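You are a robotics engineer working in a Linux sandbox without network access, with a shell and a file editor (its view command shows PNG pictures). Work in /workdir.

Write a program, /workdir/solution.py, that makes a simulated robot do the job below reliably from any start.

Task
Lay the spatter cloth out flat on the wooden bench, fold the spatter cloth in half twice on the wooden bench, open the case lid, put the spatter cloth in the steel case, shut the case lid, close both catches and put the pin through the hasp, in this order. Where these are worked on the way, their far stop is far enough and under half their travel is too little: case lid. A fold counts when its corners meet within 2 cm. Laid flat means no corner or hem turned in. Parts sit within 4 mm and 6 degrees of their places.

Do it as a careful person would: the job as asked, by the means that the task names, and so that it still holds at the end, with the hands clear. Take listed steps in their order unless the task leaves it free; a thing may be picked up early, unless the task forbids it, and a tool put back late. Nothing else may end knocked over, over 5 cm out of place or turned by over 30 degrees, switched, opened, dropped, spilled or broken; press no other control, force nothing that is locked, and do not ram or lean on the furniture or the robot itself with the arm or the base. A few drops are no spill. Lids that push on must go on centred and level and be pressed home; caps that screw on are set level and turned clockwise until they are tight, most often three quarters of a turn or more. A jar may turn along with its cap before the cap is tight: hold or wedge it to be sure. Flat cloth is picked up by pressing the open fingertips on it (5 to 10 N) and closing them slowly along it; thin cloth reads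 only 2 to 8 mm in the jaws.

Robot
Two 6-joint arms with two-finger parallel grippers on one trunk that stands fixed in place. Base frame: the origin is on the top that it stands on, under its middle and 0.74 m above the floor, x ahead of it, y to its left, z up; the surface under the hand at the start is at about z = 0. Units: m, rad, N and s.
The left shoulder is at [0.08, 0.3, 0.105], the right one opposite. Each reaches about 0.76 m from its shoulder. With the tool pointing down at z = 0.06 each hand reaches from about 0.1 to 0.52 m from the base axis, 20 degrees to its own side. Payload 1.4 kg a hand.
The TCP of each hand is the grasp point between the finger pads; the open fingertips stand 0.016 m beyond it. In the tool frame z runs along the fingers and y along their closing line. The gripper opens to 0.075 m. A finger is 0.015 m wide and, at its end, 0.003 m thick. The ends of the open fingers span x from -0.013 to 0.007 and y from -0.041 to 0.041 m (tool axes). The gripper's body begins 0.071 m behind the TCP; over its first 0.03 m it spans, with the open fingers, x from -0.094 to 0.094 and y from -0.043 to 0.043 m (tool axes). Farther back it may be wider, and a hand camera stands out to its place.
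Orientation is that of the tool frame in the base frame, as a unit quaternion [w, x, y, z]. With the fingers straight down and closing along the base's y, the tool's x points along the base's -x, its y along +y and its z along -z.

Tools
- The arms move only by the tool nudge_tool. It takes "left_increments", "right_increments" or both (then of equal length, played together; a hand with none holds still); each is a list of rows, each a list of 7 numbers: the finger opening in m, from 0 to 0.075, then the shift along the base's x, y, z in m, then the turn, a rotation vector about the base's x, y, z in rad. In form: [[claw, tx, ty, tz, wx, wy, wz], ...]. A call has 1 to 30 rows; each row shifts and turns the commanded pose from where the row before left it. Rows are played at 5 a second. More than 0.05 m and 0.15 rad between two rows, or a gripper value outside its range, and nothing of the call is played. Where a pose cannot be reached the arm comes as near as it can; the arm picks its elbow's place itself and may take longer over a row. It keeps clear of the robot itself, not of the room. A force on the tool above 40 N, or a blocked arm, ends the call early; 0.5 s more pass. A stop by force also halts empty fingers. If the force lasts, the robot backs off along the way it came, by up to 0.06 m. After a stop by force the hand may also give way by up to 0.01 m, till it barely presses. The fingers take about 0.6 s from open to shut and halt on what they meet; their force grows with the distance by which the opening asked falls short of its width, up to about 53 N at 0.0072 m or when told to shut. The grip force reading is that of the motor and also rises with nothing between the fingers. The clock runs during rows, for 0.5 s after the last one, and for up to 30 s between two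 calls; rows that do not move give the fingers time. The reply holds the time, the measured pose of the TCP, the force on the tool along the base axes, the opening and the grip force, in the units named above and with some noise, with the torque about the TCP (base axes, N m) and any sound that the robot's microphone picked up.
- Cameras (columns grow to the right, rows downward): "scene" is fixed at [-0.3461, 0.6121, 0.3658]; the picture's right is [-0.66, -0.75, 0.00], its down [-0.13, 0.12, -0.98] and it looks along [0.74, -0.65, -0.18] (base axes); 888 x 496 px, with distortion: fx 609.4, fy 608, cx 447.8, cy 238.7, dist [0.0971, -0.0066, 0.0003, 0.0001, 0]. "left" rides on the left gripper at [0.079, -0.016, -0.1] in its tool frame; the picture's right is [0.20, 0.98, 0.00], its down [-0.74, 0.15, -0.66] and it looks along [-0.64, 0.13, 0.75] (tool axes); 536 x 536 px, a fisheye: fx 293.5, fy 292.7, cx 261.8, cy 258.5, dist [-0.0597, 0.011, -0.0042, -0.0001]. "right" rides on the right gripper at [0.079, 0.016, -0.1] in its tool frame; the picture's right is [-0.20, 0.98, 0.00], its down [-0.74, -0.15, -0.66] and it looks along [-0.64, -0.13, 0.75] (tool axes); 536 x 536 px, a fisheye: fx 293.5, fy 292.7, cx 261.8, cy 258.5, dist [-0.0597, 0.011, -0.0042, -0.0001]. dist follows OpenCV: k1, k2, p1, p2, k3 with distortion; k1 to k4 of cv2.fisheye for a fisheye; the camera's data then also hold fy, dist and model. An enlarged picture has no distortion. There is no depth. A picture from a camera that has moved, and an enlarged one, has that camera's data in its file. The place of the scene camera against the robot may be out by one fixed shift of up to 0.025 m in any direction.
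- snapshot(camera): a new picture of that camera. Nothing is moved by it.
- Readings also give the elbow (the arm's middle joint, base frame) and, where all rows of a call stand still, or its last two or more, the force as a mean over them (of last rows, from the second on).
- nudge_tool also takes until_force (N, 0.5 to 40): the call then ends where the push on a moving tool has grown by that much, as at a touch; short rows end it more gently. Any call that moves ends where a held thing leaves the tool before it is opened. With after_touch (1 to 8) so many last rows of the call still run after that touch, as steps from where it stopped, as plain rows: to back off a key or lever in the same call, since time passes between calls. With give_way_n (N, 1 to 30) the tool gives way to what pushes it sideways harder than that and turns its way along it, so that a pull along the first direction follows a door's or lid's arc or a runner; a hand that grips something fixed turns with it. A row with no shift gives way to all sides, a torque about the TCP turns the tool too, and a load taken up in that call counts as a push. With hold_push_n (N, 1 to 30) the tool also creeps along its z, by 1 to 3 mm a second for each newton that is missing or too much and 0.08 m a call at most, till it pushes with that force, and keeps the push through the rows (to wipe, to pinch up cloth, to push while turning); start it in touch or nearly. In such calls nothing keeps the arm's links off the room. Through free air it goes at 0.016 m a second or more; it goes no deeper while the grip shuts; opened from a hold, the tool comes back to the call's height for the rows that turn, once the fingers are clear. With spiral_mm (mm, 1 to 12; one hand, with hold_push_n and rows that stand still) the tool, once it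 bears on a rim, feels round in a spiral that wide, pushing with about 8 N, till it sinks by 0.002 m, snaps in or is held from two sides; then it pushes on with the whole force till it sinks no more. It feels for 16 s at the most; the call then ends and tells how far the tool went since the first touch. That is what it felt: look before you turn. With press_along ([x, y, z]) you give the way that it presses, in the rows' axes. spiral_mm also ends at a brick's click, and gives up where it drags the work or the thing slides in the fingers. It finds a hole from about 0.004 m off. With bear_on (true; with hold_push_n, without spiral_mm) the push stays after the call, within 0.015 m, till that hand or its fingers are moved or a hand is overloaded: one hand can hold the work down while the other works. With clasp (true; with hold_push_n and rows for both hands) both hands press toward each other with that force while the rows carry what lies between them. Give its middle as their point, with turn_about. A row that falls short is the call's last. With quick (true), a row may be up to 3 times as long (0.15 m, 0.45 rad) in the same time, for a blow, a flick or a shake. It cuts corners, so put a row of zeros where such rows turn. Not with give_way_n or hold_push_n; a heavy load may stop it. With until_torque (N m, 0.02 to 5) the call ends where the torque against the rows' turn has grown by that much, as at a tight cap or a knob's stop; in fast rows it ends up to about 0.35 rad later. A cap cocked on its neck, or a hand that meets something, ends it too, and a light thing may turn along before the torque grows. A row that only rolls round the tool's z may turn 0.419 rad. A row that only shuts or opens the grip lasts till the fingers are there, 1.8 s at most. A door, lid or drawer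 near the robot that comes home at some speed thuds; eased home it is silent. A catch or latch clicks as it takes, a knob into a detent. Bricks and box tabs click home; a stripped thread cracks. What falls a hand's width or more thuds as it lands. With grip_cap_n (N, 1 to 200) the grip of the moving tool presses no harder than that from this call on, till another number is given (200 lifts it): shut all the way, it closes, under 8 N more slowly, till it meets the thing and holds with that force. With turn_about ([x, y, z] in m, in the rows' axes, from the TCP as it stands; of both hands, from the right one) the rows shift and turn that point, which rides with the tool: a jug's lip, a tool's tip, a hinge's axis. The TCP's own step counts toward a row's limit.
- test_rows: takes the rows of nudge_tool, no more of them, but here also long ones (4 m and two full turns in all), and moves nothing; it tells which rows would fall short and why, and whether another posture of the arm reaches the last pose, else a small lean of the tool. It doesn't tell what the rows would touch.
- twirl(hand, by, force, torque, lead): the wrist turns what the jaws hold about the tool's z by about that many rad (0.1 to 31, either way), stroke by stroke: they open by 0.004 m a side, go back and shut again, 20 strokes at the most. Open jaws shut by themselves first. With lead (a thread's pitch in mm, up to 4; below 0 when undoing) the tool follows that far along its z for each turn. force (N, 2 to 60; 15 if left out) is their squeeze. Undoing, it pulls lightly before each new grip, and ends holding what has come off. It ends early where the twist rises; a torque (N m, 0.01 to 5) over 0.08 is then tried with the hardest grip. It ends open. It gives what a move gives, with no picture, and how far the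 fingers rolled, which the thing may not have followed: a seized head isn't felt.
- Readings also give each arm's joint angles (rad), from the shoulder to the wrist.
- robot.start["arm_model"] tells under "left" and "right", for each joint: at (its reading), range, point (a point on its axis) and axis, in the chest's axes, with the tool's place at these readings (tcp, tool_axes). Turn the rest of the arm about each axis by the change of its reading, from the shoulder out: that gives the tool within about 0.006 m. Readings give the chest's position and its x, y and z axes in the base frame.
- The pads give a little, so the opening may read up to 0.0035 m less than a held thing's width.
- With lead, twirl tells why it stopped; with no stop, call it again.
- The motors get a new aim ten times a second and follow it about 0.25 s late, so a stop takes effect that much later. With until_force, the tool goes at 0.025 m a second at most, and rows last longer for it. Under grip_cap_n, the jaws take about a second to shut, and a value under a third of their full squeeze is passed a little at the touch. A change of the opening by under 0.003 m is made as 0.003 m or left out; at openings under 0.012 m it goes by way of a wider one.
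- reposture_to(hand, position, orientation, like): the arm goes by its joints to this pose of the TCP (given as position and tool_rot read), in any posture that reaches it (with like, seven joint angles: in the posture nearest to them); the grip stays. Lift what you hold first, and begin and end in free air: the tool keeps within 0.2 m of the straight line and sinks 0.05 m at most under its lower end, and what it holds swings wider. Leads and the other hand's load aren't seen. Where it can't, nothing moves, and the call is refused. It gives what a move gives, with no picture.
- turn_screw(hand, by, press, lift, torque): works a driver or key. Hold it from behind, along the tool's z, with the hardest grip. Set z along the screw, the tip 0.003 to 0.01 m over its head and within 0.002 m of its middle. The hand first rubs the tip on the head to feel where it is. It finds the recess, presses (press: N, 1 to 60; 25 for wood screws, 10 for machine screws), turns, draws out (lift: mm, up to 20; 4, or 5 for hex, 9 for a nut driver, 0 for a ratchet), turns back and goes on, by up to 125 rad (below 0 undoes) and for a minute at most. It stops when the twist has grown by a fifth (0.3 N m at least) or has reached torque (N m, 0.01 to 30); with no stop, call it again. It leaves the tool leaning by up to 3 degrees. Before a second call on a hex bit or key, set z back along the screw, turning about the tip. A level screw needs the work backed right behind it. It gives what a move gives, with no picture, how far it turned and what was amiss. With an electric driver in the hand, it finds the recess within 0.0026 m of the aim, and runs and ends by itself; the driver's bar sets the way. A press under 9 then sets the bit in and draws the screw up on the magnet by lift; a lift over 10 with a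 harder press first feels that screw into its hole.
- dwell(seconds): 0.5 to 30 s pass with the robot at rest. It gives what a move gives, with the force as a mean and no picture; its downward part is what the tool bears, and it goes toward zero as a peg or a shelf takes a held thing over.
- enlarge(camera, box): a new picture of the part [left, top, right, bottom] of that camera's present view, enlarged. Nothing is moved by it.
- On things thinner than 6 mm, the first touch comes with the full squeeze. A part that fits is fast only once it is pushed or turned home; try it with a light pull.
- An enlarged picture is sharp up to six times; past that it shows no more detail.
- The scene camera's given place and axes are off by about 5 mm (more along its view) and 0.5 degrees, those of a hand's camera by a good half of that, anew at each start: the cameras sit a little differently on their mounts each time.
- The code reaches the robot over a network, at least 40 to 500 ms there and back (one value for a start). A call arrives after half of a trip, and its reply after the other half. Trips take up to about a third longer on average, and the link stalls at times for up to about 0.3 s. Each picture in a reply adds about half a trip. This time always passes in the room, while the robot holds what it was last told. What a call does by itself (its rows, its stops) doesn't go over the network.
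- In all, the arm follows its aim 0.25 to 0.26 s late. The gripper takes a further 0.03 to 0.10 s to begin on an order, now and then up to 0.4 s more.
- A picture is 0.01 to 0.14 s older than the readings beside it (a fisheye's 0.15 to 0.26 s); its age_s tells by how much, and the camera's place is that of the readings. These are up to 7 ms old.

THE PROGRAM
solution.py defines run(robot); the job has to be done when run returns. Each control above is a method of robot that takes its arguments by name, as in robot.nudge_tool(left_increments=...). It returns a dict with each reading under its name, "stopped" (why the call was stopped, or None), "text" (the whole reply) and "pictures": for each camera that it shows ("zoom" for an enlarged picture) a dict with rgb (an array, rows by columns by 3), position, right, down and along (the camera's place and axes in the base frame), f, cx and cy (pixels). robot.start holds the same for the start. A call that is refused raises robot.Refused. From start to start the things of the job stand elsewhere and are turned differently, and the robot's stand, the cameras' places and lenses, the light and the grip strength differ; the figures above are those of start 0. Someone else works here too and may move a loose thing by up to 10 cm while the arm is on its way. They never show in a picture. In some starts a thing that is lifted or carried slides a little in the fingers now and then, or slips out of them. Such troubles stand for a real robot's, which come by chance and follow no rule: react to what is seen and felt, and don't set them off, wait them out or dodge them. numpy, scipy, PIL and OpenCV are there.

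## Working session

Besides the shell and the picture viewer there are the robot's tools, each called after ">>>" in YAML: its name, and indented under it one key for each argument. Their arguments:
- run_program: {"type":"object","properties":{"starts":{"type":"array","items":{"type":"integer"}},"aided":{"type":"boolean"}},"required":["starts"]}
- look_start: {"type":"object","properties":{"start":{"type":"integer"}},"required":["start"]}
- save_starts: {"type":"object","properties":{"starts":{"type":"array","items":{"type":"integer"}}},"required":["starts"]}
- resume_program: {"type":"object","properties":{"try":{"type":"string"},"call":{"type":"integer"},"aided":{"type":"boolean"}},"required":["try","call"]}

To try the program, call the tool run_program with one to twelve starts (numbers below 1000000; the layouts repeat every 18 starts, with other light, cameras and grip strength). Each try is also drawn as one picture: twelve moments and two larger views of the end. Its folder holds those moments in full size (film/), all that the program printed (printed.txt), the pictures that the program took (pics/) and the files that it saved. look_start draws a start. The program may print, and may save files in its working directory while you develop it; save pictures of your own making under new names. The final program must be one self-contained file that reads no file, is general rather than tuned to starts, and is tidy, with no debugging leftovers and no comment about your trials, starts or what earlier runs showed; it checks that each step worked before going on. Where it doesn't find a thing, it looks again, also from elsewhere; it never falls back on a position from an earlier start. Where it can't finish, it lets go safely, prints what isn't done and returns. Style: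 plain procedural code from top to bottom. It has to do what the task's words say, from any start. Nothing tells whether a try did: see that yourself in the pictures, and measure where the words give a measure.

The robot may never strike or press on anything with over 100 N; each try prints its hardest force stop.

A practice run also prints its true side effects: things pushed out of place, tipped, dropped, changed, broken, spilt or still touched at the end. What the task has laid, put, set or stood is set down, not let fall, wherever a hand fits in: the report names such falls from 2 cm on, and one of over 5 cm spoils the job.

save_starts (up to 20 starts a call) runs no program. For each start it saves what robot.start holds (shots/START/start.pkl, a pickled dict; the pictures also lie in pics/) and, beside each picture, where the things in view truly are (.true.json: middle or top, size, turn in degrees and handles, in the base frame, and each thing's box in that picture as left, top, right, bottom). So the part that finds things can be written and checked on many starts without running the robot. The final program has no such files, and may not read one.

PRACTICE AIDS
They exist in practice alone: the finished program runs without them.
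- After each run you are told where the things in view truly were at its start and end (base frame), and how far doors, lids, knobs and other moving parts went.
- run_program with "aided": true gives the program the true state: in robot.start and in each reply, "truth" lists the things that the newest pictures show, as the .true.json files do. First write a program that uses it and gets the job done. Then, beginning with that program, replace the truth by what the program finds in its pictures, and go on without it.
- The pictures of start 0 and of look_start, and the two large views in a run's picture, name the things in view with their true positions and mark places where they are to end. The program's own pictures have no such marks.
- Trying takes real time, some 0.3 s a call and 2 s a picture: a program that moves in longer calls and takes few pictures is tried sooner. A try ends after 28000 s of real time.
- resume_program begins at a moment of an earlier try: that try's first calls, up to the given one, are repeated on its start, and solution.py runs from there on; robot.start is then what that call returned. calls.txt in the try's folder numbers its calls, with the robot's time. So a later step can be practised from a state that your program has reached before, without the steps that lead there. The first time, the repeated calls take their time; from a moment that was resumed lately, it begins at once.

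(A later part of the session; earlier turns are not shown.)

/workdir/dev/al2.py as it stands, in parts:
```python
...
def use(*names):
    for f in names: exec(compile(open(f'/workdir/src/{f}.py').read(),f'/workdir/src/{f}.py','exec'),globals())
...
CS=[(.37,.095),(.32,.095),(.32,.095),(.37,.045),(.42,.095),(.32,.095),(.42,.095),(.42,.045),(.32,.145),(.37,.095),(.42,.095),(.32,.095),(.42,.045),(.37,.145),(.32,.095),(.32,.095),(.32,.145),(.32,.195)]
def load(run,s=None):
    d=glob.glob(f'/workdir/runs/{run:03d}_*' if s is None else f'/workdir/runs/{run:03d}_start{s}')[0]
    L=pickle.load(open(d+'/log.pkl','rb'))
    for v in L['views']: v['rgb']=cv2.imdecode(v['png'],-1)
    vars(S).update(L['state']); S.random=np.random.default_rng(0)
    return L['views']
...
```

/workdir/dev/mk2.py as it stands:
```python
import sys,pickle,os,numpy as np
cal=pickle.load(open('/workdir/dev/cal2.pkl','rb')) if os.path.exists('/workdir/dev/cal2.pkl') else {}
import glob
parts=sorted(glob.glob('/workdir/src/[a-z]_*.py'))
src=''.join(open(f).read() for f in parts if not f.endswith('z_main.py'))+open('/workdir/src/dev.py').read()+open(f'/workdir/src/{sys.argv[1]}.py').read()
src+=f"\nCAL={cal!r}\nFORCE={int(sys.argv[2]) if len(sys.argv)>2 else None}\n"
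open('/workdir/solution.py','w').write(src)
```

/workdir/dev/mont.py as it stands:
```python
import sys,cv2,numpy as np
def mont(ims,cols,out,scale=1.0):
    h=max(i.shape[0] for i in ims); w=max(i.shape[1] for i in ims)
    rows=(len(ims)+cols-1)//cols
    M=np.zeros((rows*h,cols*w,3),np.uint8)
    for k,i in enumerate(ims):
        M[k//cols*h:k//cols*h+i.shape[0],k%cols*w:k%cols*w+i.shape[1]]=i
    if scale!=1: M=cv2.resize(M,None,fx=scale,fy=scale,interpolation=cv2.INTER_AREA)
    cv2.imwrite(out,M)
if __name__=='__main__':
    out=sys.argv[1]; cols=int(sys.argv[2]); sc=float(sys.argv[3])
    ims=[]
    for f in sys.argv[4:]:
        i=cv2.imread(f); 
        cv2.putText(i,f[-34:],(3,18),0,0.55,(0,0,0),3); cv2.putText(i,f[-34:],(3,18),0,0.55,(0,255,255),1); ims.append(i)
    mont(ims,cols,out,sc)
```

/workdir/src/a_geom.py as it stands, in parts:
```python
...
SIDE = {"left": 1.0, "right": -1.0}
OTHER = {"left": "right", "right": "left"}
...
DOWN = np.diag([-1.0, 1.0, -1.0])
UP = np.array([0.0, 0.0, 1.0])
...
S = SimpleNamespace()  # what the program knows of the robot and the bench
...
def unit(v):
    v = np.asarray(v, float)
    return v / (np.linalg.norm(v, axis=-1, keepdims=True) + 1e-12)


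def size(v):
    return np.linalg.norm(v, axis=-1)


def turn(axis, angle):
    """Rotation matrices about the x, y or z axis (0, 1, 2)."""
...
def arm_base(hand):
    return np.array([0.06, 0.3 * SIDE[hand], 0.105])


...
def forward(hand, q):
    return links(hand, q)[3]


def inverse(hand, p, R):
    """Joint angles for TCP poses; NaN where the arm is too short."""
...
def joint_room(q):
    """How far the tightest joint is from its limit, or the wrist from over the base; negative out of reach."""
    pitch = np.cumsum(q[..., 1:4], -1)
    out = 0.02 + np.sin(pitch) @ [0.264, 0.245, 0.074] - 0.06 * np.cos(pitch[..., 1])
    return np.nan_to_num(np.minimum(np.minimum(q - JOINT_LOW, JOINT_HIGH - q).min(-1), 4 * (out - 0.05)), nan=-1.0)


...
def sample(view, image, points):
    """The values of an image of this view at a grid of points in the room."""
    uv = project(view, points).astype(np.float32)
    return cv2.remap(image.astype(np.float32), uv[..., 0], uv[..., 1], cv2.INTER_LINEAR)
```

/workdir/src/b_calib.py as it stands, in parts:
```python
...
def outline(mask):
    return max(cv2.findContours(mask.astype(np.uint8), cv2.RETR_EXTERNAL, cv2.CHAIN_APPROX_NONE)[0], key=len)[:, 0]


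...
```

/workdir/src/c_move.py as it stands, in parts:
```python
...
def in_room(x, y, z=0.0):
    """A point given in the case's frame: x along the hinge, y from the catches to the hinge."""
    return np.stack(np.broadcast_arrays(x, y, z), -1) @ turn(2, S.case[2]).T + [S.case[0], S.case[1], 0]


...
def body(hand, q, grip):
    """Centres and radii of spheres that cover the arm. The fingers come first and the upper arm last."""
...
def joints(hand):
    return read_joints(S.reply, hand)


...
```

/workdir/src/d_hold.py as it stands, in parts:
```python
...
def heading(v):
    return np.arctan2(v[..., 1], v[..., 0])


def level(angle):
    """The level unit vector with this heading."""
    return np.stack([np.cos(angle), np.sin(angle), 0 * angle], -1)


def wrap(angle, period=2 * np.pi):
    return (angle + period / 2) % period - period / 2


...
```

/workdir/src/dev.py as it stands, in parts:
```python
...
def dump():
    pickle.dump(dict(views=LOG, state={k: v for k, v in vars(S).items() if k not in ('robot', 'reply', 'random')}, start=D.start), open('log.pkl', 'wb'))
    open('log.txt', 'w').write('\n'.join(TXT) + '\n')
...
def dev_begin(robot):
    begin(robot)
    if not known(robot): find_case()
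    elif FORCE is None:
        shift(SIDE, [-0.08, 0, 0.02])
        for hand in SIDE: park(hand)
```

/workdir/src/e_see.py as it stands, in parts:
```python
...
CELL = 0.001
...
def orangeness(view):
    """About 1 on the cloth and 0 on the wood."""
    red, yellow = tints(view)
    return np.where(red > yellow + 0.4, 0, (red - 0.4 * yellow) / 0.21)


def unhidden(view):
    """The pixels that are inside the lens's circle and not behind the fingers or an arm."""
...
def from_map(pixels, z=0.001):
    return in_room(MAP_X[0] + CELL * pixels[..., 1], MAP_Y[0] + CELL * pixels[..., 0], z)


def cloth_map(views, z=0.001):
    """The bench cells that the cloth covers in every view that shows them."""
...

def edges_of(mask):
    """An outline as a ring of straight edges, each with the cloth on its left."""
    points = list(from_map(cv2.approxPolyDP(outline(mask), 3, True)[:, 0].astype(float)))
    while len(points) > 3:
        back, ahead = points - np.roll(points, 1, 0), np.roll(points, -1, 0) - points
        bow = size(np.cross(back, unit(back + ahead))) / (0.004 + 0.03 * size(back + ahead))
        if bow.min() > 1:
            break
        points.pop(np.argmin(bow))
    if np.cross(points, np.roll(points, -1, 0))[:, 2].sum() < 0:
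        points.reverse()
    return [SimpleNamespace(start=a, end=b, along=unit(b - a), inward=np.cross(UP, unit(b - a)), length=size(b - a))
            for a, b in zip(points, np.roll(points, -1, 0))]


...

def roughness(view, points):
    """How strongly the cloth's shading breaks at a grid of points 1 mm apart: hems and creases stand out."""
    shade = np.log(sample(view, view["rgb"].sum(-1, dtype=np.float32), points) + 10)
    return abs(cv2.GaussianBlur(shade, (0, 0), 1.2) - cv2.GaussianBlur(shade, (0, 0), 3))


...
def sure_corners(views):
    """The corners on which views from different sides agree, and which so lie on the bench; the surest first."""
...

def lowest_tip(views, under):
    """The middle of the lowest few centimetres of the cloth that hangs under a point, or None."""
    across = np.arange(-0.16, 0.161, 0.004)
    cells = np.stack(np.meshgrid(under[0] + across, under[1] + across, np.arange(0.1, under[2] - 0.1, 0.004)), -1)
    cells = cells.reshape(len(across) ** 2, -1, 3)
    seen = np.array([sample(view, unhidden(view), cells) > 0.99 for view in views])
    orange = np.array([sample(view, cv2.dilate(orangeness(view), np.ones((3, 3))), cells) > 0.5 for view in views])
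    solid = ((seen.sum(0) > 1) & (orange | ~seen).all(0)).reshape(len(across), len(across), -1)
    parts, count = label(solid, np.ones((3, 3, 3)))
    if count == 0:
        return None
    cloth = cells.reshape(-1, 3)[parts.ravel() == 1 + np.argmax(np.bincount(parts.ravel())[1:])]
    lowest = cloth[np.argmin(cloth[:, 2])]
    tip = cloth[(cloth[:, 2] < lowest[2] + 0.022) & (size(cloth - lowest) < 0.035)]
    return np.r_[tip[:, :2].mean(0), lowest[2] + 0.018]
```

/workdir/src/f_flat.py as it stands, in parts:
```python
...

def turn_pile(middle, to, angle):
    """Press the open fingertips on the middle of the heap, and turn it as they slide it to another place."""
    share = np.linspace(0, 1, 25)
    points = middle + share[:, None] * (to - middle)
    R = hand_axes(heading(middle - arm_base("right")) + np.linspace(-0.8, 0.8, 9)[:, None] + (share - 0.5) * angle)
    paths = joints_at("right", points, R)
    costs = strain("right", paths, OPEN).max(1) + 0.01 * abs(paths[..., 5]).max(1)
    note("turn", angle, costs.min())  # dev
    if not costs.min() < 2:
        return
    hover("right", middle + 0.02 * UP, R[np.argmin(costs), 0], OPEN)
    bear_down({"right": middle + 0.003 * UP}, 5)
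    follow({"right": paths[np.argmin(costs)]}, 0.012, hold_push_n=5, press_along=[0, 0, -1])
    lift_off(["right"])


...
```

View /workdir/dev/a.png

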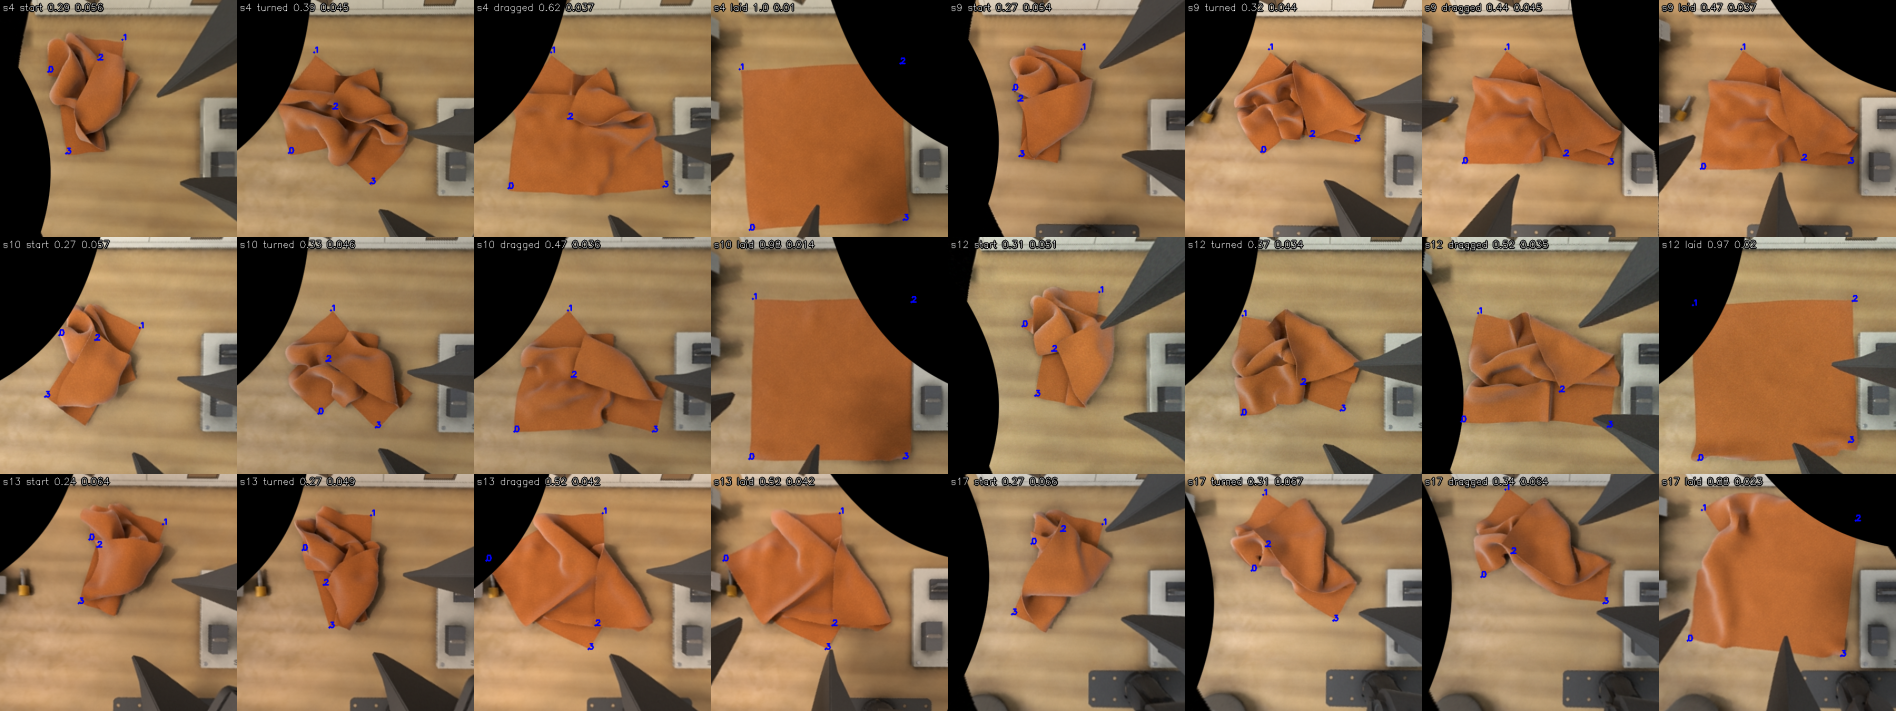

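```bash
cd /workdir; cp src/f_flat.py src/old/f_flat_x10.py; cp src/e_see.py src/old/e_see_x10.py; python3 - <<'E'
import re
s=open('src/e_see.py').read()
a=s.index('def edges_of'); b=s.index('def roughness')
s=s[:a]+s[b:]
a=s.index('def lowest_tip')
s=s[:a]+'''def rim_of(mask):
    return from_map(outline(mask).astype(float))


def middle_of(mask):
    return from_map(np.argwhere(mask).mean(0)[::-1], 0)


def corner_near(view, point, inward, reach=0.03):
    """The square corner that a view shows about a point, as (place, inward), or None."""
    steps, fits = np.arange(-reach, reach + 0.02, CELL), []
    orange, clear = np.clip(orangeness(view), 0, 1), unhidden(view)
    for angle in np.arange(-0.3, 0.31, 0.05):
        a, b = level(heading(inward) + angle - np.pi / 4), level(heading(inward) + angle + np.pi / 4)
        patch = point + steps[:, None, None] * a + steps[:, None] * b
        seen = (sample(view, clear, patch) > 0.99) & (size(patch - point - 0.01 * inward) < reach + 0.008)
        votes = (2 * sample(view, orange, patch) - 1) * seen
        within = votes[::-1, ::-1].cumsum(0).cumsum(1)[::-1, ::-1]
        i, j = np.unravel_index(np.argmax(within), within.shape)
        wrong = np.maximum(votes, 0).sum() - within[i, j]
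        edges = min(seen[max(i - 3, 0), j:j + 25].sum(), seen[i:i + 25, max(j - 3, 0)].sum())
        if min(i, j) > 2 and edges > 8 and within[i, j] > 120 and wrong < 0.15 * within[i, j]:
            fits.append((wrong, patch[i, j] - CELL / 2 * (a + b), unit(a + b)))
    note("corner_near", *((min(f[0] for f in fits), min(fits, key=lambda fit: fit[0])[1] - point) if fits else ()))  # dev
    return min(fits, key=lambda fit: fit[0])[1:] if fits else None
'''
open('src/e_see.py','w').write(s)
E
cat > /tmp/choose.py <<'E'
def near_hem(corners, mask):
    """The side of the heap that is most like a hem between two corners and needs the least turn to face the robot.

    An end at which no corner is seen is the outermost point of the rim there."""
    rim, options = rim_of(mask), []
    for hand, side in SIDE.items():
        for corner in corners or [None]:
            way = level(heading(corner["inward"]) + side * np.pi / 4) if corner else level(S.case[2])
            ends = {}
            for end, sign in SIDE.items():
                inward = level(heading(way) - sign * np.pi / 4)
                point, box = rim[np.argmin(rim @ inward)], (rim @ way).min(), (rim @ np.cross(way, sign * UP)).min()
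                gap = point @ inward - (box[0] + box[1]) / 2 ** 0.5 if 0 else 0
E
cat > dev/e4.py <<'E'
exec(open('/workdir/dev/al2.py').read()); use('b_calib','c_move','d_hold','e_see')
note=lambda *a:0
out={}
for s in (0,1,2,3,4,7,8,9,10,12,13,17):
    V=load(18,s)
    for i,v in enumerate(V):
        if v.get('tag') in('start','turned','dragged','laid','laid2'):
            n=3 if v['tag'] in('start','turned') else 2
            views=V[i-n+1:i+1]; mask=cloth_map(views); C=sure_corners(views)
            t=v['truth']['spatter cloth']; T=in_room(*(np.array(t['own_corners'])-[*CS[s],0]).T)
            out[s,v['tag']]=(mask,C,T,S.case.copy(),t['lies_open'])
            print(s,v['tag'],t['lies_open'],round(mask.sum()/9e4,2),' | '.join(f"c{np.argmin(size(T-c['point']))} {1000*size(T-c['point']).min():.0f}mm d{c['doubt']:.1f} r{c['rough']:.3f} h{np.degrees(heading(c['inward'])):.0f}" for c in C))
pickle.dump(out,open('/tmp/states.pkl','wb'))
E
python3 dev/e4.py
```

```text
0 start 0.3 0.32 c1 4mm d1.5 r0.012 h141 | c1 86mm d3.0 r0.019 h104 | c3 75mm d4.3 r0.095 h27
0 turned 0.39 0.4 c3 6mm d1.3 r0.012 h13 | c1 2mm d1.9 r0.035 h-170 | c0 6mm d2.0 r0.011 h-37 | c3 112mm d3.0 r0.110 h110
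0 dragged 0.56 0.58 c1 4mm d1.6 r0.012 h-151 | c3 111mm d4.1 r0.112 h138
0 laid 0.98 1.01 c0 4mm d1.2 r0.011 h-42 | c1 5mm d2.1 r0.007 h-134
1 start 0.29 0.29 c3 2mm d1.7 r0.018 h-72 | c1 2mm d2.7 r0.137 h109 | c1 61mm d4.9 r0.125 h104 | c0 51mm d5.7 r0.131 h-129
1 turned 0.39 0.41 c1 3mm d1.4 r0.017 h-146 | c3 5mm d1.7 r0.013 h18 | c0 6mm d3.2 r0.147 h22 | c0 72mm d4.1 r0.143 h-78 | c1 74mm d4.3 r0.145 h-160 | c2 143mm d5.7 r0.129 h118
1 dragged 0.48 0.52 c1 3mm d2.1 r0.046 h-152
1 laid 0.87 0.91 c1 4mm d1.3 r0.014 h-132
1 laid2 0.87 0.92 c1 5mm d1.4 r0.013 h-132 | c0 13mm d6.5 r0.018 h-65
2 start 0.28 0.26 c3 3mm d2.1 r0.031 h-43 | c1 2mm d2.2 r0.053 h141 | c3 96mm d3.2 r0.171 h43 | c1 87mm d4.6 r0.097 h112
2 turned 0.29 0.29 c3 4mm d1.7 r0.013 h26 | c1 3mm d2.1 r0.064 h-147 | c3 95mm d3.5 r0.119 h114 | c2 64mm d5.5 r0.088 h-90 | c0 25mm d5.7 r0.211 h19
2 dragged 0.4 0.4 c1 3mm d1.1 r0.013 h-155 | c3 96mm d4.1 r0.136 h126 | c0 81mm d5.9 r0.156 h-85
2 laid 0.42 0.42 c1 4mm d1.4 r0.012 h-152 | c0 11mm d3.5 r0.039 h-46 | c3 89mm d4.1 r0.122 h126 | c1 96mm d4.3 r0.053 h-173 | c2 82mm d6.5 r0.107 h-80
2 laid2 0.84 0.88 
3 start 0.29 0.3 c1 2mm d2.0 r0.031 h128 | c3 2mm d3.0 r0.092 h-45 | c3 95mm d3.1 r0.188 h44 | c1 73mm d4.6 r0.031 h111
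3 turned 0.36 0.38 c0 2mm d1.3 r0.011 h-66 | c1 3mm d2.3 r0.069 h159 | c3 97mm d2.5 r0.079 h103 | c3 5mm d2.6 r0.052 h13 | c1 63mm d4.4 r0.066 h156
3 dragged 0.52 0.55 c3 6mm d3.0 r0.069 h37
3 laid 0.98 1.03 c0 10mm d2.5 r0.016 h-42 | c3 11mm d3.5 r0.013 h46
4 start 0.29 0.3 c3 6mm d2.9 r0.330 h-35 | c3 76mm d3.4 r0.360 h51 | c1 77mm d4.7 r0.226 h109
4 turned 0.39 0.4 c1 5mm d1.3 r0.016 h-172 | c3 5mm d1.6 r0.013 h3 | c0 5mm d2.0 r0.014 h-33
4 dragged 0.62 0.65 c3 5mm d1.8 r0.013 h49
4 laid 1.0 1.02 c1 5mm d1.3 r0.007 h-132 | c0 4mm d1.4 r0.013 h-38
7 start 0.28 0.27 c3 4mm d1.9 r0.022 h-83 | c1 2mm d2.6 r0.130 h91 | c1 83mm d2.9 r0.023 h65
7 turned 0.39 0.4 c0 4mm d1.7 r0.010 h-63 | c1 2mm d1.9 r0.017 h138 | c3 5mm d3.3 r0.079 h29
7 dragged 0.51 0.53 c1 4mm d1.3 r0.012 h161 | c3 5mm d2.7 r0.055 h44 | c1 93mm d4.4 r0.072 h132
7 laid 0.98 0.98 
8 start 0.3 0.3 c3 3mm d1.7 r0.025 h-50 | c1 1mm d2.3 r0.111 h135 | c1 57mm d5.4 r0.109 h124
8 turned 0.35 0.35 c3 2mm d1.6 r0.012 h21 | c1 4mm d2.9 r0.059 h-161 | c1 55mm d4.8 r0.170 h-166
8 dragged 0.47 0.49 c1 1mm d1.2 r0.011 h-151 | c3 1mm d2.4 r0.011 h42
8 laid 0.9 0.94 c3 11mm d4.7 r0.015 h49
9 start 0.27 0.26 c1 6mm d2.6 r0.098 h129 | c3 74mm d3.8 r0.086 h38 | c3 3mm d5.4 r0.089 h-49 | c1 61mm d5.9 r0.149 h116
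9 turned 0.32 0.32 c0 7mm d1.9 r0.016 h-6 | c1 6mm d2.2 r0.049 h-170 | c3 6mm d3.2 r0.059 h31 | c1 54mm d4.7 r0.142 h-180
9 dragged 0.44 0.46 c0 3mm d1.2 r0.013 h-46 | c1 5mm d1.6 r0.047 h-171
9 laid 0.47 0.49 c1 4mm d1.7 r0.035 h-168 | c0 2mm d2.6 r0.012 h-39 | c1 86mm d3.9 r0.016 h-129
9 laid2 0.48 0.51 c1 6mm d1.7 r0.024 h-167
10 start 0.27 0.27 c1 3mm d1.8 r0.040 h110 | c1 100mm d3.4 r0.122 h65 | c3 96mm d3.7 r0.121 h12 | c3 3mm d4.4 r0.116 h-77
10 turned 0.33 0.33 c1 5mm d1.7 r0.026 h175 | c3 6mm d1.8 r0.014 h1 | c0 4mm d2.0 r0.031 h1 | c3 95mm d3.5 r0.121 h93 | c1 99mm d5.0 r0.053 h129
10 dragged 0.47 0.49 c1 3mm d1.2 r0.017 h175 | c3 6mm d1.8 r0.014 h29 | c1 97mm d3.3 r0.049 h136
10 laid 0.98 1.03 c1 4mm d1.0 r0.008 h-137 | c0 2mm d2.0 r0.013 h-46
12 start 0.31 0.31 c3 2mm d1.5 r0.017 h-55 | c1 1mm d2.6 r0.065 h130 | c0 3mm d4.2 r0.174 h-80 | c3 94mm d4.3 r0.074 h34
12 turned 0.37 0.38 c1 1mm d1.4 r0.017 h-144 | c3 3mm d1.8 r0.018 h25 | c0 4mm d2.0 r0.023 h-38
12 dragged 0.52 0.55 
12 laid 0.97 1.0 c2 1mm d1.2 r0.014 h136 | c3 24mm d3.1 r0.018 h50
13 start 0.24 0.24 c1 4mm d2.2 r0.019 h117 | c3 75mm d3.1 r0.080 h25 | c3 2mm d3.3 r0.071 h-61
13 turned 0.27 0.27 c1 0mm d2.1 r0.045 h134 | c3 1mm d3.7 r0.067 h-29 | c3 74mm d4.3 r0.100 h57 | c1 56mm d6.0 r0.041 h123
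13 dragged 0.52 0.54 c1 1mm d1.9 r0.044 h138 | c2 113mm d2.8 r0.031 h75 | c3 130mm d4.8 r0.084 h-19
13 laid 0.52 0.54 c1 2mm d1.5 r0.034 h138 | c2 113mm d2.7 r0.033 h75
13 laid2 0.52 0.54 c1 1mm d1.7 r0.035 h138 | c2 114mm d3.3 r0.049 h76 | c3 130mm d5.6 r0.140 h-19
17 start 0.27 0.26 c1 2mm d2.1 r0.063 h121 | c3 1mm d2.4 r0.051 h-70 | c3 71mm d2.9 r0.039 h12 | c1 64mm d3.0 r0.015 h101 | c0 62mm d4.2 r0.061 h-137
17 turned 0.31 0.31 c1 4mm d1.3 r0.021 h-167 | c3 4mm d2.3 r0.046 h15 | c1 75mm d3.6 r0.012 h167 | c3 85mm d4.1 r0.048 h96 | c0 64mm d5.6 r0.093 h-85
17 dragged 0.34 0.34 c1 4mm d2.7 r0.070 h-171 | c0 3mm d3.8 r0.089 h-23
17 laid 0.88 0.92 c1 5mm d3.3 r0.078 h-106
17 laid2 0.88 0.92 c1 3mm d3.2 r0.075 h-106
```

```bash
cd /workdir; cat > /tmp/choose.py <<'E'
def end_of(corners, rim, inward):
    """The corner of a heap that points against `inward`; where none is seen, the rim's outermost point."""
    a, b = (level(heading(inward) + angle) for angle in (-np.pi / 4, np.pi / 4))
    apex = (rim @ a).min() * a + (rim @ b).min() * b
    ends = [dict(point=rim[np.argmin(size(rim - apex))], inward=inward, doubt=UNSEEN, rough=1)]
    ends += [corner for corner in corners if corner["inward"] @ inward > 0.6]
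    costs = [min(end["doubt"], UNSEEN - 0.5) + size(end["point"] - apex) / 0.025 for end in ends]
    return dict(ends[np.argmin(costs)], cost=min(costs))


def best_hem(corners, mask, reluctance):
    """The ends of the heap's side that is most like an open hem, and the turn that has it face the robot."""
    votes = sum(np.exp(4j * (heading(c["inward"]) - S.case[2]) - c["doubt"]) for c in corners)
    options = []
    for angle in wrap(-np.angle(-votes + 1e-9) / 4 + np.arange(4) * np.pi / 2):
        ends = {hand: end_of(corners, rim_of(mask), level(S.case[2] - angle - side * np.pi / 4)) for hand, side in SIDE.items()}
        options.append((ends["left"]["cost"] + ends["right"]["cost"] + reluctance * abs(angle), ends, angle))
    OPT[:]=options
    return min(options, key=lambda option: option[0])[1:]
E
cat > dev/e5.py <<'E'
exec(open('/workdir/dev/al2.py').read()); use('b_calib','c_move','d_hold','e_see'); exec(open('/tmp/choose.py').read()); UNSEEN=4; OPT=[]
for (s,tag),(mask,C,T,case,op) in pickle.load(open('/tmp/states.pkl','rb')).items():
    if tag not in('start','turned'): continue
    S.case=case; ends,angle=best_hem(C,mask,1.0)
    print(s,tag,f"turn {np.degrees(angle):.0f} true {np.degrees(wrap(case[2]-np.pi/2-heading(T[3]-T[0]))):.0f}",' | '.join(f"c{np.argmin(size(T-c['point']))} {1000*size(T-c['point']).min():.0f}mm d{c['doubt']:.1f}" for c in ends.values()),[(round(np.degrees(o[2])),round(o[0],1)) for o in OPT])
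E
python3 dev/e5.py | sed 's/np.float64//g'
```

```text
0 start turn 178 true 84 c1 4mm d1.5 | c0 50mm d4.0 [(-2, (12.0)), (88, (10.9)), (178, (10.2)), (-92, (11.2))]
0 turned turn 31 true 8 c0 6mm d2.0 | c3 6mm d1.3 [(31, (9.2)), (121, (9.9)), (-149, (10.7)), (-59, (10.0))]
1 start turn 27 true 103 c3 2mm d1.7 | c3 98mm d4.0 [(27, (8.6)), (117, (9.7)), (-153, (11.0)), (-63, (10.0))]
1 turned turn 19 true 12 c0 72mm d4.1 | c3 5mm d1.7 [(19, (7.4)), (109, (10.0)), (-161, (10.9)), (-71, (8.3))]
2 start turn -2 true 79 c3 3mm d2.1 | c3 96mm d3.2 [(-2, (8.3)), (88, (8.8)), (178, (10.9)), (-92, (10.4))]
2 turned turn 18 true 8 c0 28mm d4.0 | c3 4mm d1.7 [(18, (7.5)), (108, (10.3)), (-162, (12.7)), (-72, (9.9))]
3 start turn -86 true 78 c3 95mm d3.1 | c1 2mm d2.0 [(4, (9.2)), (94, (10.7)), (-176, (10.6)), (-86, (9.2))]
3 turned turn 26 true 23 c0 2mm d1.3 | c3 5mm d2.6 [(26, (5.7)), (116, (9.4)), (-154, (14.0)), (-64, (10.2))]
4 start turn 83 true 78 c0 75mm d4.0 | c3 6mm d2.9 [(-7, (10.3)), (83, (9.1)), (173, (12.3)), (-97, (13.4))]
4 turned turn -48 true 21 c3 5mm d1.6 | c3 135mm d4.0 [(42, (10.4)), (132, (11.5)), (-138, (11.0)), (-48, (9.9))]
7 start turn 133 true 117 c0 71mm d4.0 | c3 4mm d1.9 [(43, (11.1)), (133, (10.0)), (-137, (10.5)), (-47, (11.7))]
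7 turned turn 10 true 19 c0 4mm d1.7 | c3 5mm d3.3 [(10, (6.7)), (100, (9.8)), (-170, (13.4)), (-80, (10.3))]
8 start turn 3 true 83 c3 3mm d1.7 | c3 93mm d4.0 [(3, (7.9)), (93, (9.2)), (-177, (11.0)), (-87, (9.7))]
8 turned turn 25 true 19 c0 17mm d4.0 | c3 2mm d1.6 [(25, (8.3)), (115, (10.6)), (-155, (11.2)), (-65, (9.0))]
9 start turn -84 true 85 c3 74mm d3.8 | c1 6mm d2.6 [(6, (10.3)), (96, (11.3)), (-174, (10.8)), (-84, (9.9))]
9 turned turn -138 true -7 c3 66mm d4.0 | c1 6mm d2.2 [(42, (12.5)), (132, (12.1)), (-138, (11.4)), (-48, (11.8))]
10 start turn -63 true 103 c3 96mm d3.7 | c1 3mm d1.8 [(27, (11.0)), (117, (11.4)), (-153, (9.9)), (-63, (9.4))]
10 turned turn -44 true 13 c3 6mm d1.8 | c3 95mm d3.5 [(-44, (9.6)), (46, (10.2)), (136, (10.4)), (-134, (9.8))]
12 start turn 9 true 80 c3 2mm d1.5 | c3 96mm d4.0 [(9, (8.3)), (99, (9.8)), (-171, (12.0)), (-81, (10.5))]
12 turned turn 9 true -2 c0 4mm d2.0 | c3 3mm d1.8 [(9, (6.9)), (99, (7.5)), (-171, (11.5)), (-81, (10.9))]
13 start turn -72 true 99 c3 75mm d3.1 | c1 4mm d2.2 [(18, (10.0)), (108, (11.1)), (-162, (9.9)), (-72, (8.7))]
13 turned turn -92 true 71 c3 74mm d4.3 | c1 0mm d2.1 [(-2, (10.0)), (88, (11.4)), (178, (10.5)), (-92, (9.1))]
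17 start turn 23 true 105 c3 1mm d2.4 | c3 71mm d2.9 [(23, (9.3)), (113, (10.3)), (-157, (10.9)), (-67, (10.0))]
17 turned turn 33 true 32 c0 64mm d5.6 | c3 4mm d2.3 [(33, (7.1)), (123, (8.9)), (-147, (11.8)), (-57, (10.0))]
```

```bash
cd /workdir; cat > dev/e6.py <<'E'
exec(open('/workdir/dev/al2.py').read()); use('b_calib','c_move','d_hold','e_see')
note=lambda *a:0
ST=pickle.load(open('/tmp/states.pkl','rb')); T_,F_=[],[]
for s in (0,1,2,3,4,7,8,9,10,12,13,17):
    V=load(18,s)
    for i,v in enumerate(V):
        if v.get('tag') in('start','turned'):
            mask,C,T,_,_=ST[s,v['tag']]
            for c in C:
                true=size(T-c['point']).min()<.012
                if (true and c['doubt']<2.4) or (not true and c['doubt']>3.8): continue
                a,b=(level(heading(c['inward'])+x) for x in(-np.pi/4,np.pi/4)); st=np.arange(-.015,.045,.0005); P=c['point']+st[:,None,None]*a+st[:,None]*b
                ims=[sample(u,u['rgb'],P)[...,::-1].astype(np.uint8) for u in V[i-2:i+1]]
                im=np.hstack(ims).copy(); cv2.putText(im,f"{s}{v['tag'][0]} {'T' if true else 'F'} {c['doubt']:.1f}",(2,14),0,.5,(255,255,255),1)
                (T_ if true else F_).append(np.pad(im,((0,4),(0,8),(0,0))))
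print(len(T_),len(F_))
mont(T_+[0*T_[0]]*(-len(T_)%5)+F_,5,'/workdir/dev/a.png',1.0)
E
python3 dev/e6.py
```

```text
16 16
```

View /workdir/dev/a.png

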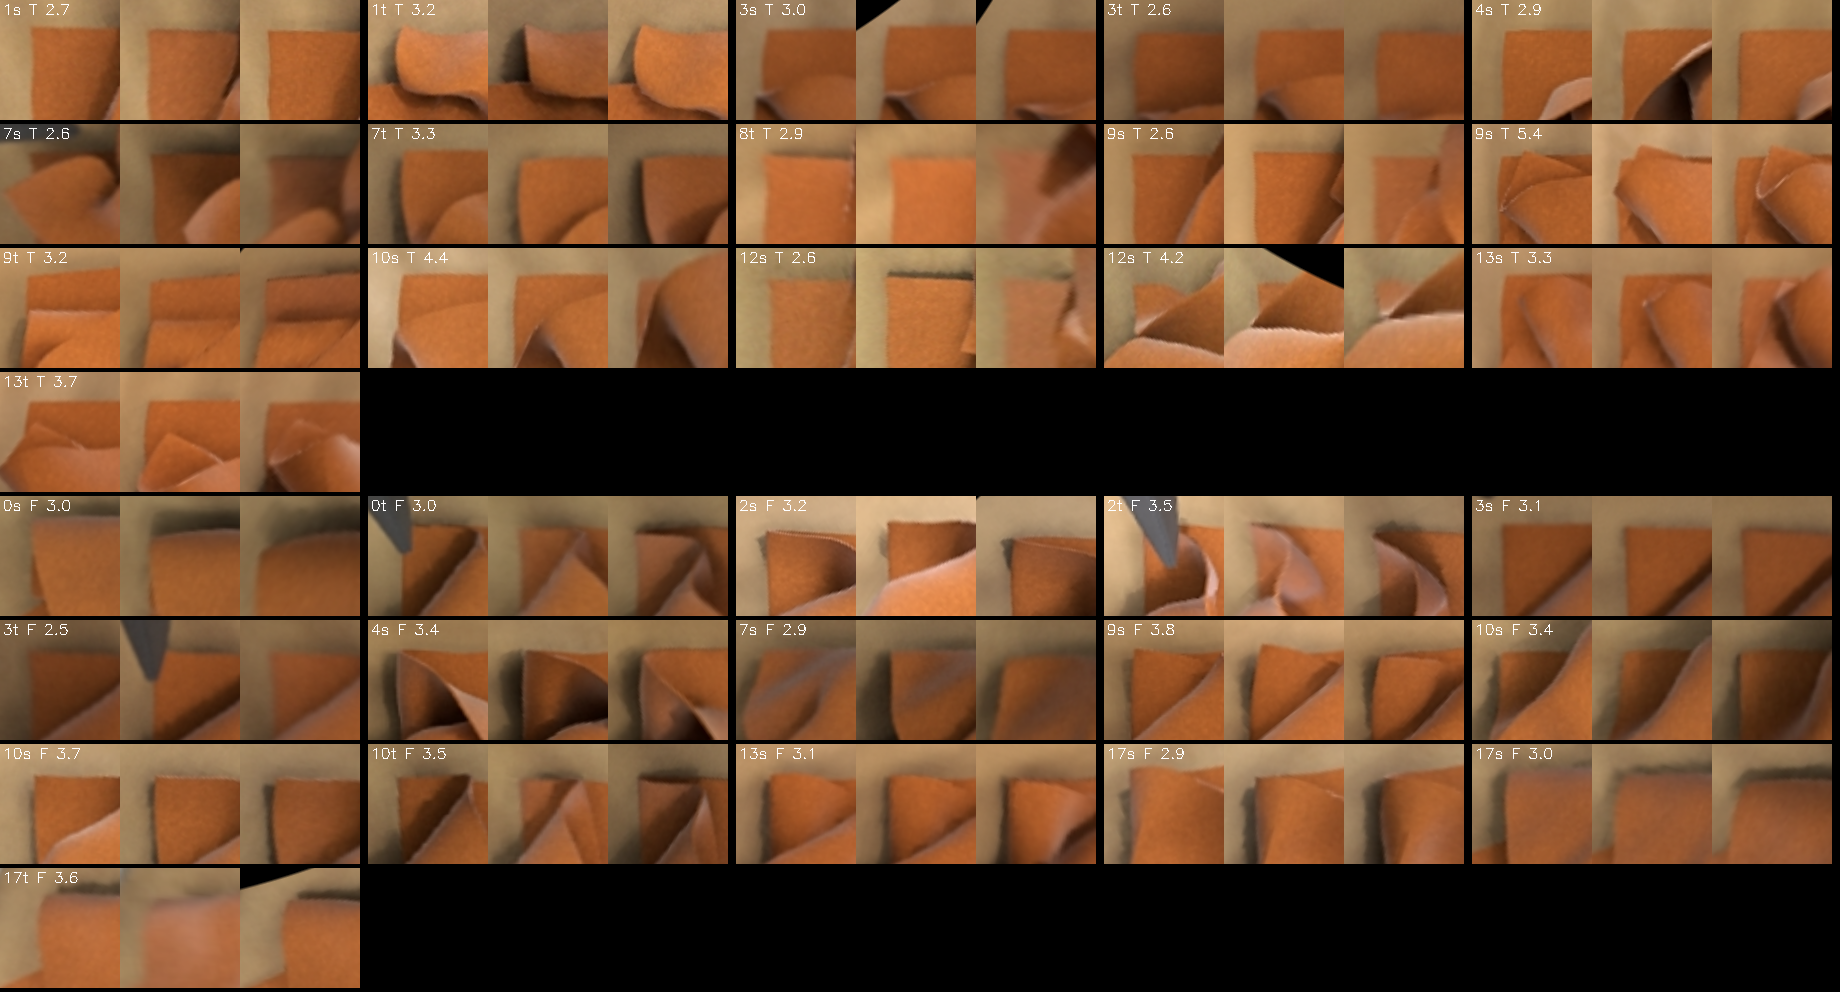

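```bash
cd /workdir; for s in 13 0 7; do echo == $s; grep -E "turn_pile" runs/018_start$s/log.txt | cut -c1-170 | sed 's/ w=[0-9]*//; s/turn_pile//'; done; echo == 17; grep -E "set_on|slide|costs|single" runs/018_start17/log.txt | grep -v view | cut -c1-170| sed 's/ w=[0-9]*//'; echo == 9;  grep -E "pinch|hem" runs/018_start9/log.txt | grep -v view | cut -c1-170| sed 's/ w=[0-9]*//' | head -24
```

```text
== 13
[13 t=32]     /hover/travel r 13 tip [-0.0039,-0.3519,0.0862] F [-0.9,0.2,-0.4] w 0.0749 0 
[14 t=34]     /bear_down r 4 tip [0.0023,-0.3572,0.0163] F [-0.6,0.0,1.4] w 0.0749 0.1 
[15 t=34]     /bear_down/settle r 1 tip [-0.0032,-0.3575,0.0089] F [1.9,0.7,2.4] w 0.0749 0.1 
[16 t=36]     /bear_down/settle r 1 tip [-0.0048,-0.3564,0.0091] F [1.0,-1.5,0.8] w 0.0749 0 
[17 t=36]     /bear_down/settle r 1 tip [-0.0051,-0.3565,0.0096] F [-1.0,-0.6,0.4] w 0.0749 0 
[18 t=37]     /bear_down/settle r 1 tip [-0.0051,-0.3564,0.0121] F [-0.6,0.4,-0.4] w 0.0749 0.1 
[19 t=38]     /bear_down/shift r 1 tip [-0.0039,-0.3562,0.0077] F [0.4,0.0,3.8] w 0.0749 0 
[20 t=40]     /bear_down r 5 tip [-0.0037,-0.3562,0.0062] F [1.5,0.1,4.2] w 0.0749 0.2 
[21 t=43]      r 13 tip [-0.0559,-0.3512,0.0032] F [2.0,-0.4,5.3] w 0.0749 0 
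[22 t=44]     /lift_off/ease/shift r 2 tip [-0.0613,-0.344,0.033] F [-0.5,-1.5,-0.5] w 0.0749 0.1 
[23 t=45]     /lift_off/ease/settle r 1 tip [-0.0571,-0.3501,0.0323] F [-1.0,-0.6,-0.4] w 0.0749 0.1 
[24 t=46]     /lift_off/shift r 2 tip [-0.0577,-0.3502,0.0698] F [0.2,0.3,-0.3] w 0.0749 0.1 
== 0
[12 t=30]     /hover/travel r 15 tip [-0.0064,-0.2627,0.0831] F [-1.9,-0.4,-1.4] w 0.075 0 
[13 t=32]     /bear_down r 4 tip [-0.0023,-0.2634,0.0175] F [-0.1,1.0,1.8] w 0.075 0 
[14 t=32]     /bear_down/settle r 1 tip [-0.0066,-0.2647,0.0099] F [0.5,1.0,1.9] w 0.075 0.1 
[15 t=34]     /bear_down/settle r 1 tip [-0.0062,-0.2646,0.0104] F [-0.3,0.7,1.3] w 0.075 0.1 
[16 t=34]     /bear_down/shift r 1 tip [-0.0066,-0.2644,0.006] F [0.3,0.6,4.5] w 0.075 0.1 
[17 t=36]     /bear_down r 5 tip [-0.0066,-0.2644,0.006] F [1.6,0.6,5.6] w 0.075 0.1 
[18 t=39]      r 11 tip [-0.0466,-0.3376,0.0043] F [1.2,0.5,5.4] w 0.075 0 
[19 t=40]     /lift_off/ease/shift r 2 tip [-0.0626,-0.3424,0.0336] F [1.8,0.9,-1.5] w 0.075 0.1 
[20 t=42]     /lift_off/ease/settle r 1 tip [-0.0463,-0.3373,0.0341] F [-1.6,-0.5,-0.8] w 0.075 0 
[21 t=43]     /lift_off/shift r 2 tip [-0.0471,-0.3372,0.0688] F [-0.7,-0.2,-0.8] w 0.075 0.1 
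== 7
[12 t=23]     /hover/travel r 14 tip [-0.0299,-0.3258,0.0807] F [-1.9,0.2,-0.9] w 0.0749 0 
[13 t=24]     /bear_down r 4 tip [-0.0293,-0.3244,0.0172] F [0.3,0.0,1.3] w 0.0749 0.1 
[14 t=25]     /bear_down/settle r 1 tip [-0.0319,-0.3236,0.0116] F [0.4,-0.2,1.6] w 0.0749 0 
[15 t=26]     /bear_down/shift r 1 tip [-0.0317,-0.3236,0.0045] F [0.0,-1.1,5.7] w 0.0749 0.1 
[16 t=28]     /bear_down r 5 tip [-0.0313,-0.3236,0.0042] F [1.1,0.1,5.0] w 0.0749 0.1 
[17 t=32]      r 17 tip [-0.1025,-0.3458,0.002] F [1.1,-0.6,4.9] w 0.0749 0.1 
[18 t=33]     /lift_off/ease/shift r 2 tip [-0.1098,-0.3423,0.0338] F [-0.6,0.1,-1.1] w 0.0749 0.2 
[19 t=34]     /lift_off/ease/settle r 1 tip [-0.1034,-0.3428,0.0333] F [-0.3,-0.3,-0.4] w 0.0749 0 
[20 t=35]     /lift_off/shift r 2 tip [-0.1029,-0.3437,0.069] F [0.2,-0.5,-0.7] w 0.0749 0 
== 17
[33 t=72] costs [-0.0217,0.0437]
[34 t=77]     set_on/hover/travel r 13 tip [-0.0974,-0.4356,0.0632] F [0.4,0.1,0.2] w 0 42.6 
[35 t=78]     set_on/go r 2 tip [-0.0968,-0.4349,0.0418] F [-0.5,-0.6,2.0] w 0 42.3 
[36 t=79]     set_on/settle r 1 tip [-0.0974,-0.4347,0.0412] F [-0.8,-0.3,0.1] w 0 42.1 
[37 t=80]     set_on/settle r 1 tip [-0.0974,-0.4347,0.0412] F [0.5,0.3,0.4] w 0 42.5 
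[38 t=81]     set_on/settle r 1 tip [-0.0974,-0.4347,0.0412] F [0.1,0.6,0.5] w 0 42.5 
[39 t=82]     set_on/settle r 1 tip [-0.0974,-0.4347,0.0412] F [0.2,-0.7,0.0] w 0 41.9 
[40 t=84]     set_on/bear_down r 3 tip [-0.1077,-0.4045,0.0126] F [0.4,-0.5,1.6] w 0 42.6 
[41 t=85]     set_on/bear_down/settle r 1 tip [-0.1088,-0.4057,0.0085] F [0.3,0.8,1.4] w 0 42 
[42 t=86]     set_on/bear_down/shift r 1 tip [-0.1023,-0.4019,0.0038] F [-1.2,-0.9,6.8] w 0 41.9 
[43 t=88]     set_on/bear_down r 5 tip [-0.1015,-0.402,0.0035] F [-0.6,-1.4,6.9] w 0 42.1 
[45 t=93]     set_on/hover/travel l 17 tip [-0.0446,-0.2558,0.0648] F [-0.3,-0.5,0.4] w 0 45.9 
[46 t=94]     set_on/go l 2 tip [-0.0442,-0.2554,0.0149] F [-0.2,-0.5,1.4] w 0 46 
[47 t=95]     set_on/settle l 1 tip [-0.0448,-0.2533,0.0119] F [0.2,0.1,1.4] w 0 45.6 
[48 t=96]     set_on/bear_down l 2 tip [-0.0268,-0.2756,0.0088] F [-0.9,1.4,0.3] w 0 45.4 
[49 t=97]     set_on/bear_down/settle l 1 tip [-0.0252,-0.2768,0.0074] F [-1.1,1.1,1.1] w 0 45.5 
[50 t=98]     set_on/bear_down/shift l 1 tip [-0.0217,-0.281,0.0056] F [-1.3,0.4,2.3] w 0 46.1 
[51 t=100]     set_on/bear_down l 5 tip [-0.0204,-0.2844,0.0047] F [-0.5,-0.4,4.6] w 0 45.9 
[53 t=103]     slide l 8 tip [-0.056,-0.2539,0.0029] F [4.4,-3.9,4.1] w 0 45.9 
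[53 t=103]     slide r 8 tip [-0.0706,-0.4621,0.0035] F [-0.1,0.4,6.5] w 0 41.7 
== 9
[55 t=105] hem 0.09423 0.277
[56 t=111]     near_hem/hover/travel r 20 tip [-0.1477,-0.4664,0.0623] F [1.3,0.5,2.3] w 0.0498 0.1 
[57 t=116]     near_hem/hover/travel l 22 tip [-0.1476,-0.2264,0.0608] F [-1.8,3.9,-1.8] w 0.05 0 
[58 t=118]     near_hem/pinch/bear_down l 3 tip [-0.1457,-0.2277,0.0148] F [1.2,-0.4,0.2] w 0.05 0 
[58 t=118]     near_hem/pinch/bear_down r 3 tip [-0.1484,-0.4684,0.0116] F [0.2,-0.9,1.1] w 0.0498 0.1 
[59 t=119]     near_hem/pinch/bear_down/settle l 1 tip [-0.1478,-0.2246,0.0066] F [-0.3,-1.1,0.4] w 0.05 0.1 
[59 t=119]     near_hem/pinch/bear_down/settle r 1 tip [-0.1475,-0.4679,0.0097] F [-0.2,-0.8,1.2] w 0.0498 0.2 
[60 t=120]     near_hem/pinch/bear_down/settle l 1 tip [-0.1477,-0.2249,0.0077] F [-1.7,1.8,-0.6] w 0.05 0 
[61 t=120]     near_hem/pinch/bear_down/shift l 1 tip [-0.1458,-0.2268,0.0015] F [0.4,-0.2,0.7] w 0.05 0 
[61 t=120]     near_hem/pinch/bear_down/shift r 1 tip [-0.1467,-0.4686,0.0025] F [-1.2,0.9,8.5] w 0.0495 0 
[62 t=122]     near_hem/pinch/bear_down l 5 tip [-0.1457,-0.227,-0.0016] F [0.0,-1.5,6.3] w 0.05 0.1 
[62 t=122]     near_hem/pinch/bear_down r 5 tip [-0.1464,-0.4687,0.0022] F [-2.4,0.3,7.6] w 0.0495 0 
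[65 t=127]     near_hem/pinch/fingers l 13 tip [-0.1401,-0.2311,-0.0015] F [0.5,0.5,7.5] w 0.0022 56.3 
[65 t=127]     near_hem/pinch/fingers r 13 tip [-0.1357,-0.4721,0.0023] F [-0.1,1.6,7.9] w 0 42.5 
[66 t=128]     near_hem/pinch/ease/shift l 1 tip [-0.1429,-0.2258,0.0129] F [-0.7,4.2,0.4] w 0.0022 56.1 
[66 t=128]     near_hem/pinch/ease/shift r 1 tip [-0.1512,-0.4681,0.018] F [-0.5,-0.6,-1.7] w 0 43.5 
[67 t=129]     near_hem/pinch/ease/settle l 1 tip [-0.1415,-0.2294,0.0086] F [-2.5,4.3,-0.8] w 0.0022 56 
[67 t=129]     near_hem/pinch/ease/settle r 1 tip [-0.1372,-0.4715,0.0168] F [-1.2,0.6,0.2] w 0 43.1 
[68 t=130]     near_hem/pinch/ease/settle l 1 tip [-0.1394,-0.2321,0.0167] F [-1.4,3.2,0.0] w 0.0022 56.4 
[69 t=130] pinched left 0.0022
[70 t=130] pinched right 0
[71 t=133]     near_hem/let_go/fingers l 4 tip [-0.1413,-0.232,0.0161] F [-1.5,2.6,-0.1] w 0.0403 0 
[71 t=133]     near_hem/let_go/fingers r 4 tip [-0.1363,-0.4713,0.017] F [-1.3,-0.4,-0.9] w 0.04 0.1 
[72 t=134]     near_hem/let_go/carry l 4 tip [-0.143,-0.2308,0.072] F [-0.1,1.9,-0.9] w 0.0403 0 
```

```bash
cd /workdir; cat > src/x11.py <<'E'
def rows_of(hand,path,grip):
    p,R=forward(hand,np.array(path)); t=Rotation.from_matrix(R[1:]@R[:-1].transpose(0,2,1)).as_rotvec()
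    return np.c_[np.full(len(t),grip),np.diff(p,axis=0),t].tolist()
def self_gaps(hand,q,grip,other):
    c,r=body(hand,q,grip); own=(size(c[...,:-4,None,:]-c[...,None,-4:-1,:]).min(-1)-r[-1]-.008); own[...,-4:]=1; c,r=c[...,:-4,:],r[:-4]
    t,tr=body(OTHER[hand],other,grip)
    g=[own,size(c[...,:2])-np.where(c[...,2]<.12,.055,.03),size(c-arm_base(hand)+[0,0,.05])-.06,(size(c[...,:,None,:]-t)-tr).min(-1)-.025]
    return np.stack([(x-r).min(-1) for x in g],-1)
def poses(hand,lo,hi,n=3000):
    rnd=S.random; p=rnd.uniform(lo,hi,(n,3)); p[:,2]*=rnd.random(n)<.5
    R=turn(2,rnd.uniform(0,7,n))@turn(1,rnd.uniform(0,.8,n))@turn(2,rnd.uniform(0,7,n))@DOWN
    q=inverse(hand,p,R); return q[joint_room(q)>.03]
def main(robot):
    dev_begin(robot); S.random=np.random.default_rng(D.start); out=[]; S.errors={h:0*S.errors[h] for h in SIDE}; t0=time.time(); rest={h:joints(h) for h in SIDE}
    while time.time()-t0<200 and len(out)<400:
        kind=len(out)%4; hand=('right','left','right','left')[kind]; o=OTHER[hand]; grip=(0,.05)[len(out)//4%2]
        oq=rest[o]
        if kind>=2:
            q=poses(o,[.15,-.35 if o=='right' else -.2,0],[.45,-.1 if o=='right' else 0,.3]); q=q[self_gaps(o,q,grip,rest[hand]).min(1)>.03]; oq=q[0]
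        box=([.08,-.45,0],[.3,-.05,.3]) if kind==0 else ([.08,-.2,0],[.3,.2,.2]) if kind==1 else ([.15,-.45,0],[.45,0,.3]) if kind==2 else ([.15,-.25,0],[.45,.05,.3])
        q=poses(hand,*box); g=self_gaps(hand,q,grip,oq); safe=q[g.min(1)>.06]; bad=q[(g.min(1)<-.02)&((g.argmin(1)==3)==(kind>=2))]
        if not len(safe) or not len(bad): out.append(None); continue
        end=bad[0]; seed=safe[np.argmin(size(safe-end))]
        path=np.r_[np.linspace(rest[hand],seed,7),np.linspace(seed,end,25)[1:]]; opath=np.r_[np.linspace(rest[o],oq,7),[oq]*24]
        if kind>=2: path=np.r_[[rest[hand]]*3,np.linspace(rest[hand],seed,4),path[7:]]; opath=np.r_[np.linspace(rest[o],oq,4),[oq]*27]
        kw={hand+'_increments':rows_of(hand,path,grip)}
        if kind>=2: kw[o+'_increments']=rows_of(o,opath,grip)
        try: r=robot.r.test_rows(**kw); txt=r['text']
        except Exception as e: r={}; txt='ERR '+str(e)
        if len(out)<3: print(list(r),txt[:900])
        out.append(dict(kind=kind,hand=hand,grip=grip,path=path,opath=opath,text=txt,gaps=np.array([self_gaps(hand,a,grip,b) for a,b in zip(path,opath)])))
    pickle.dump(out,open('probe.pkl','wb')); print(len(out))
E
python3 dev/mk2.py x11
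```

```text
(no output)
```

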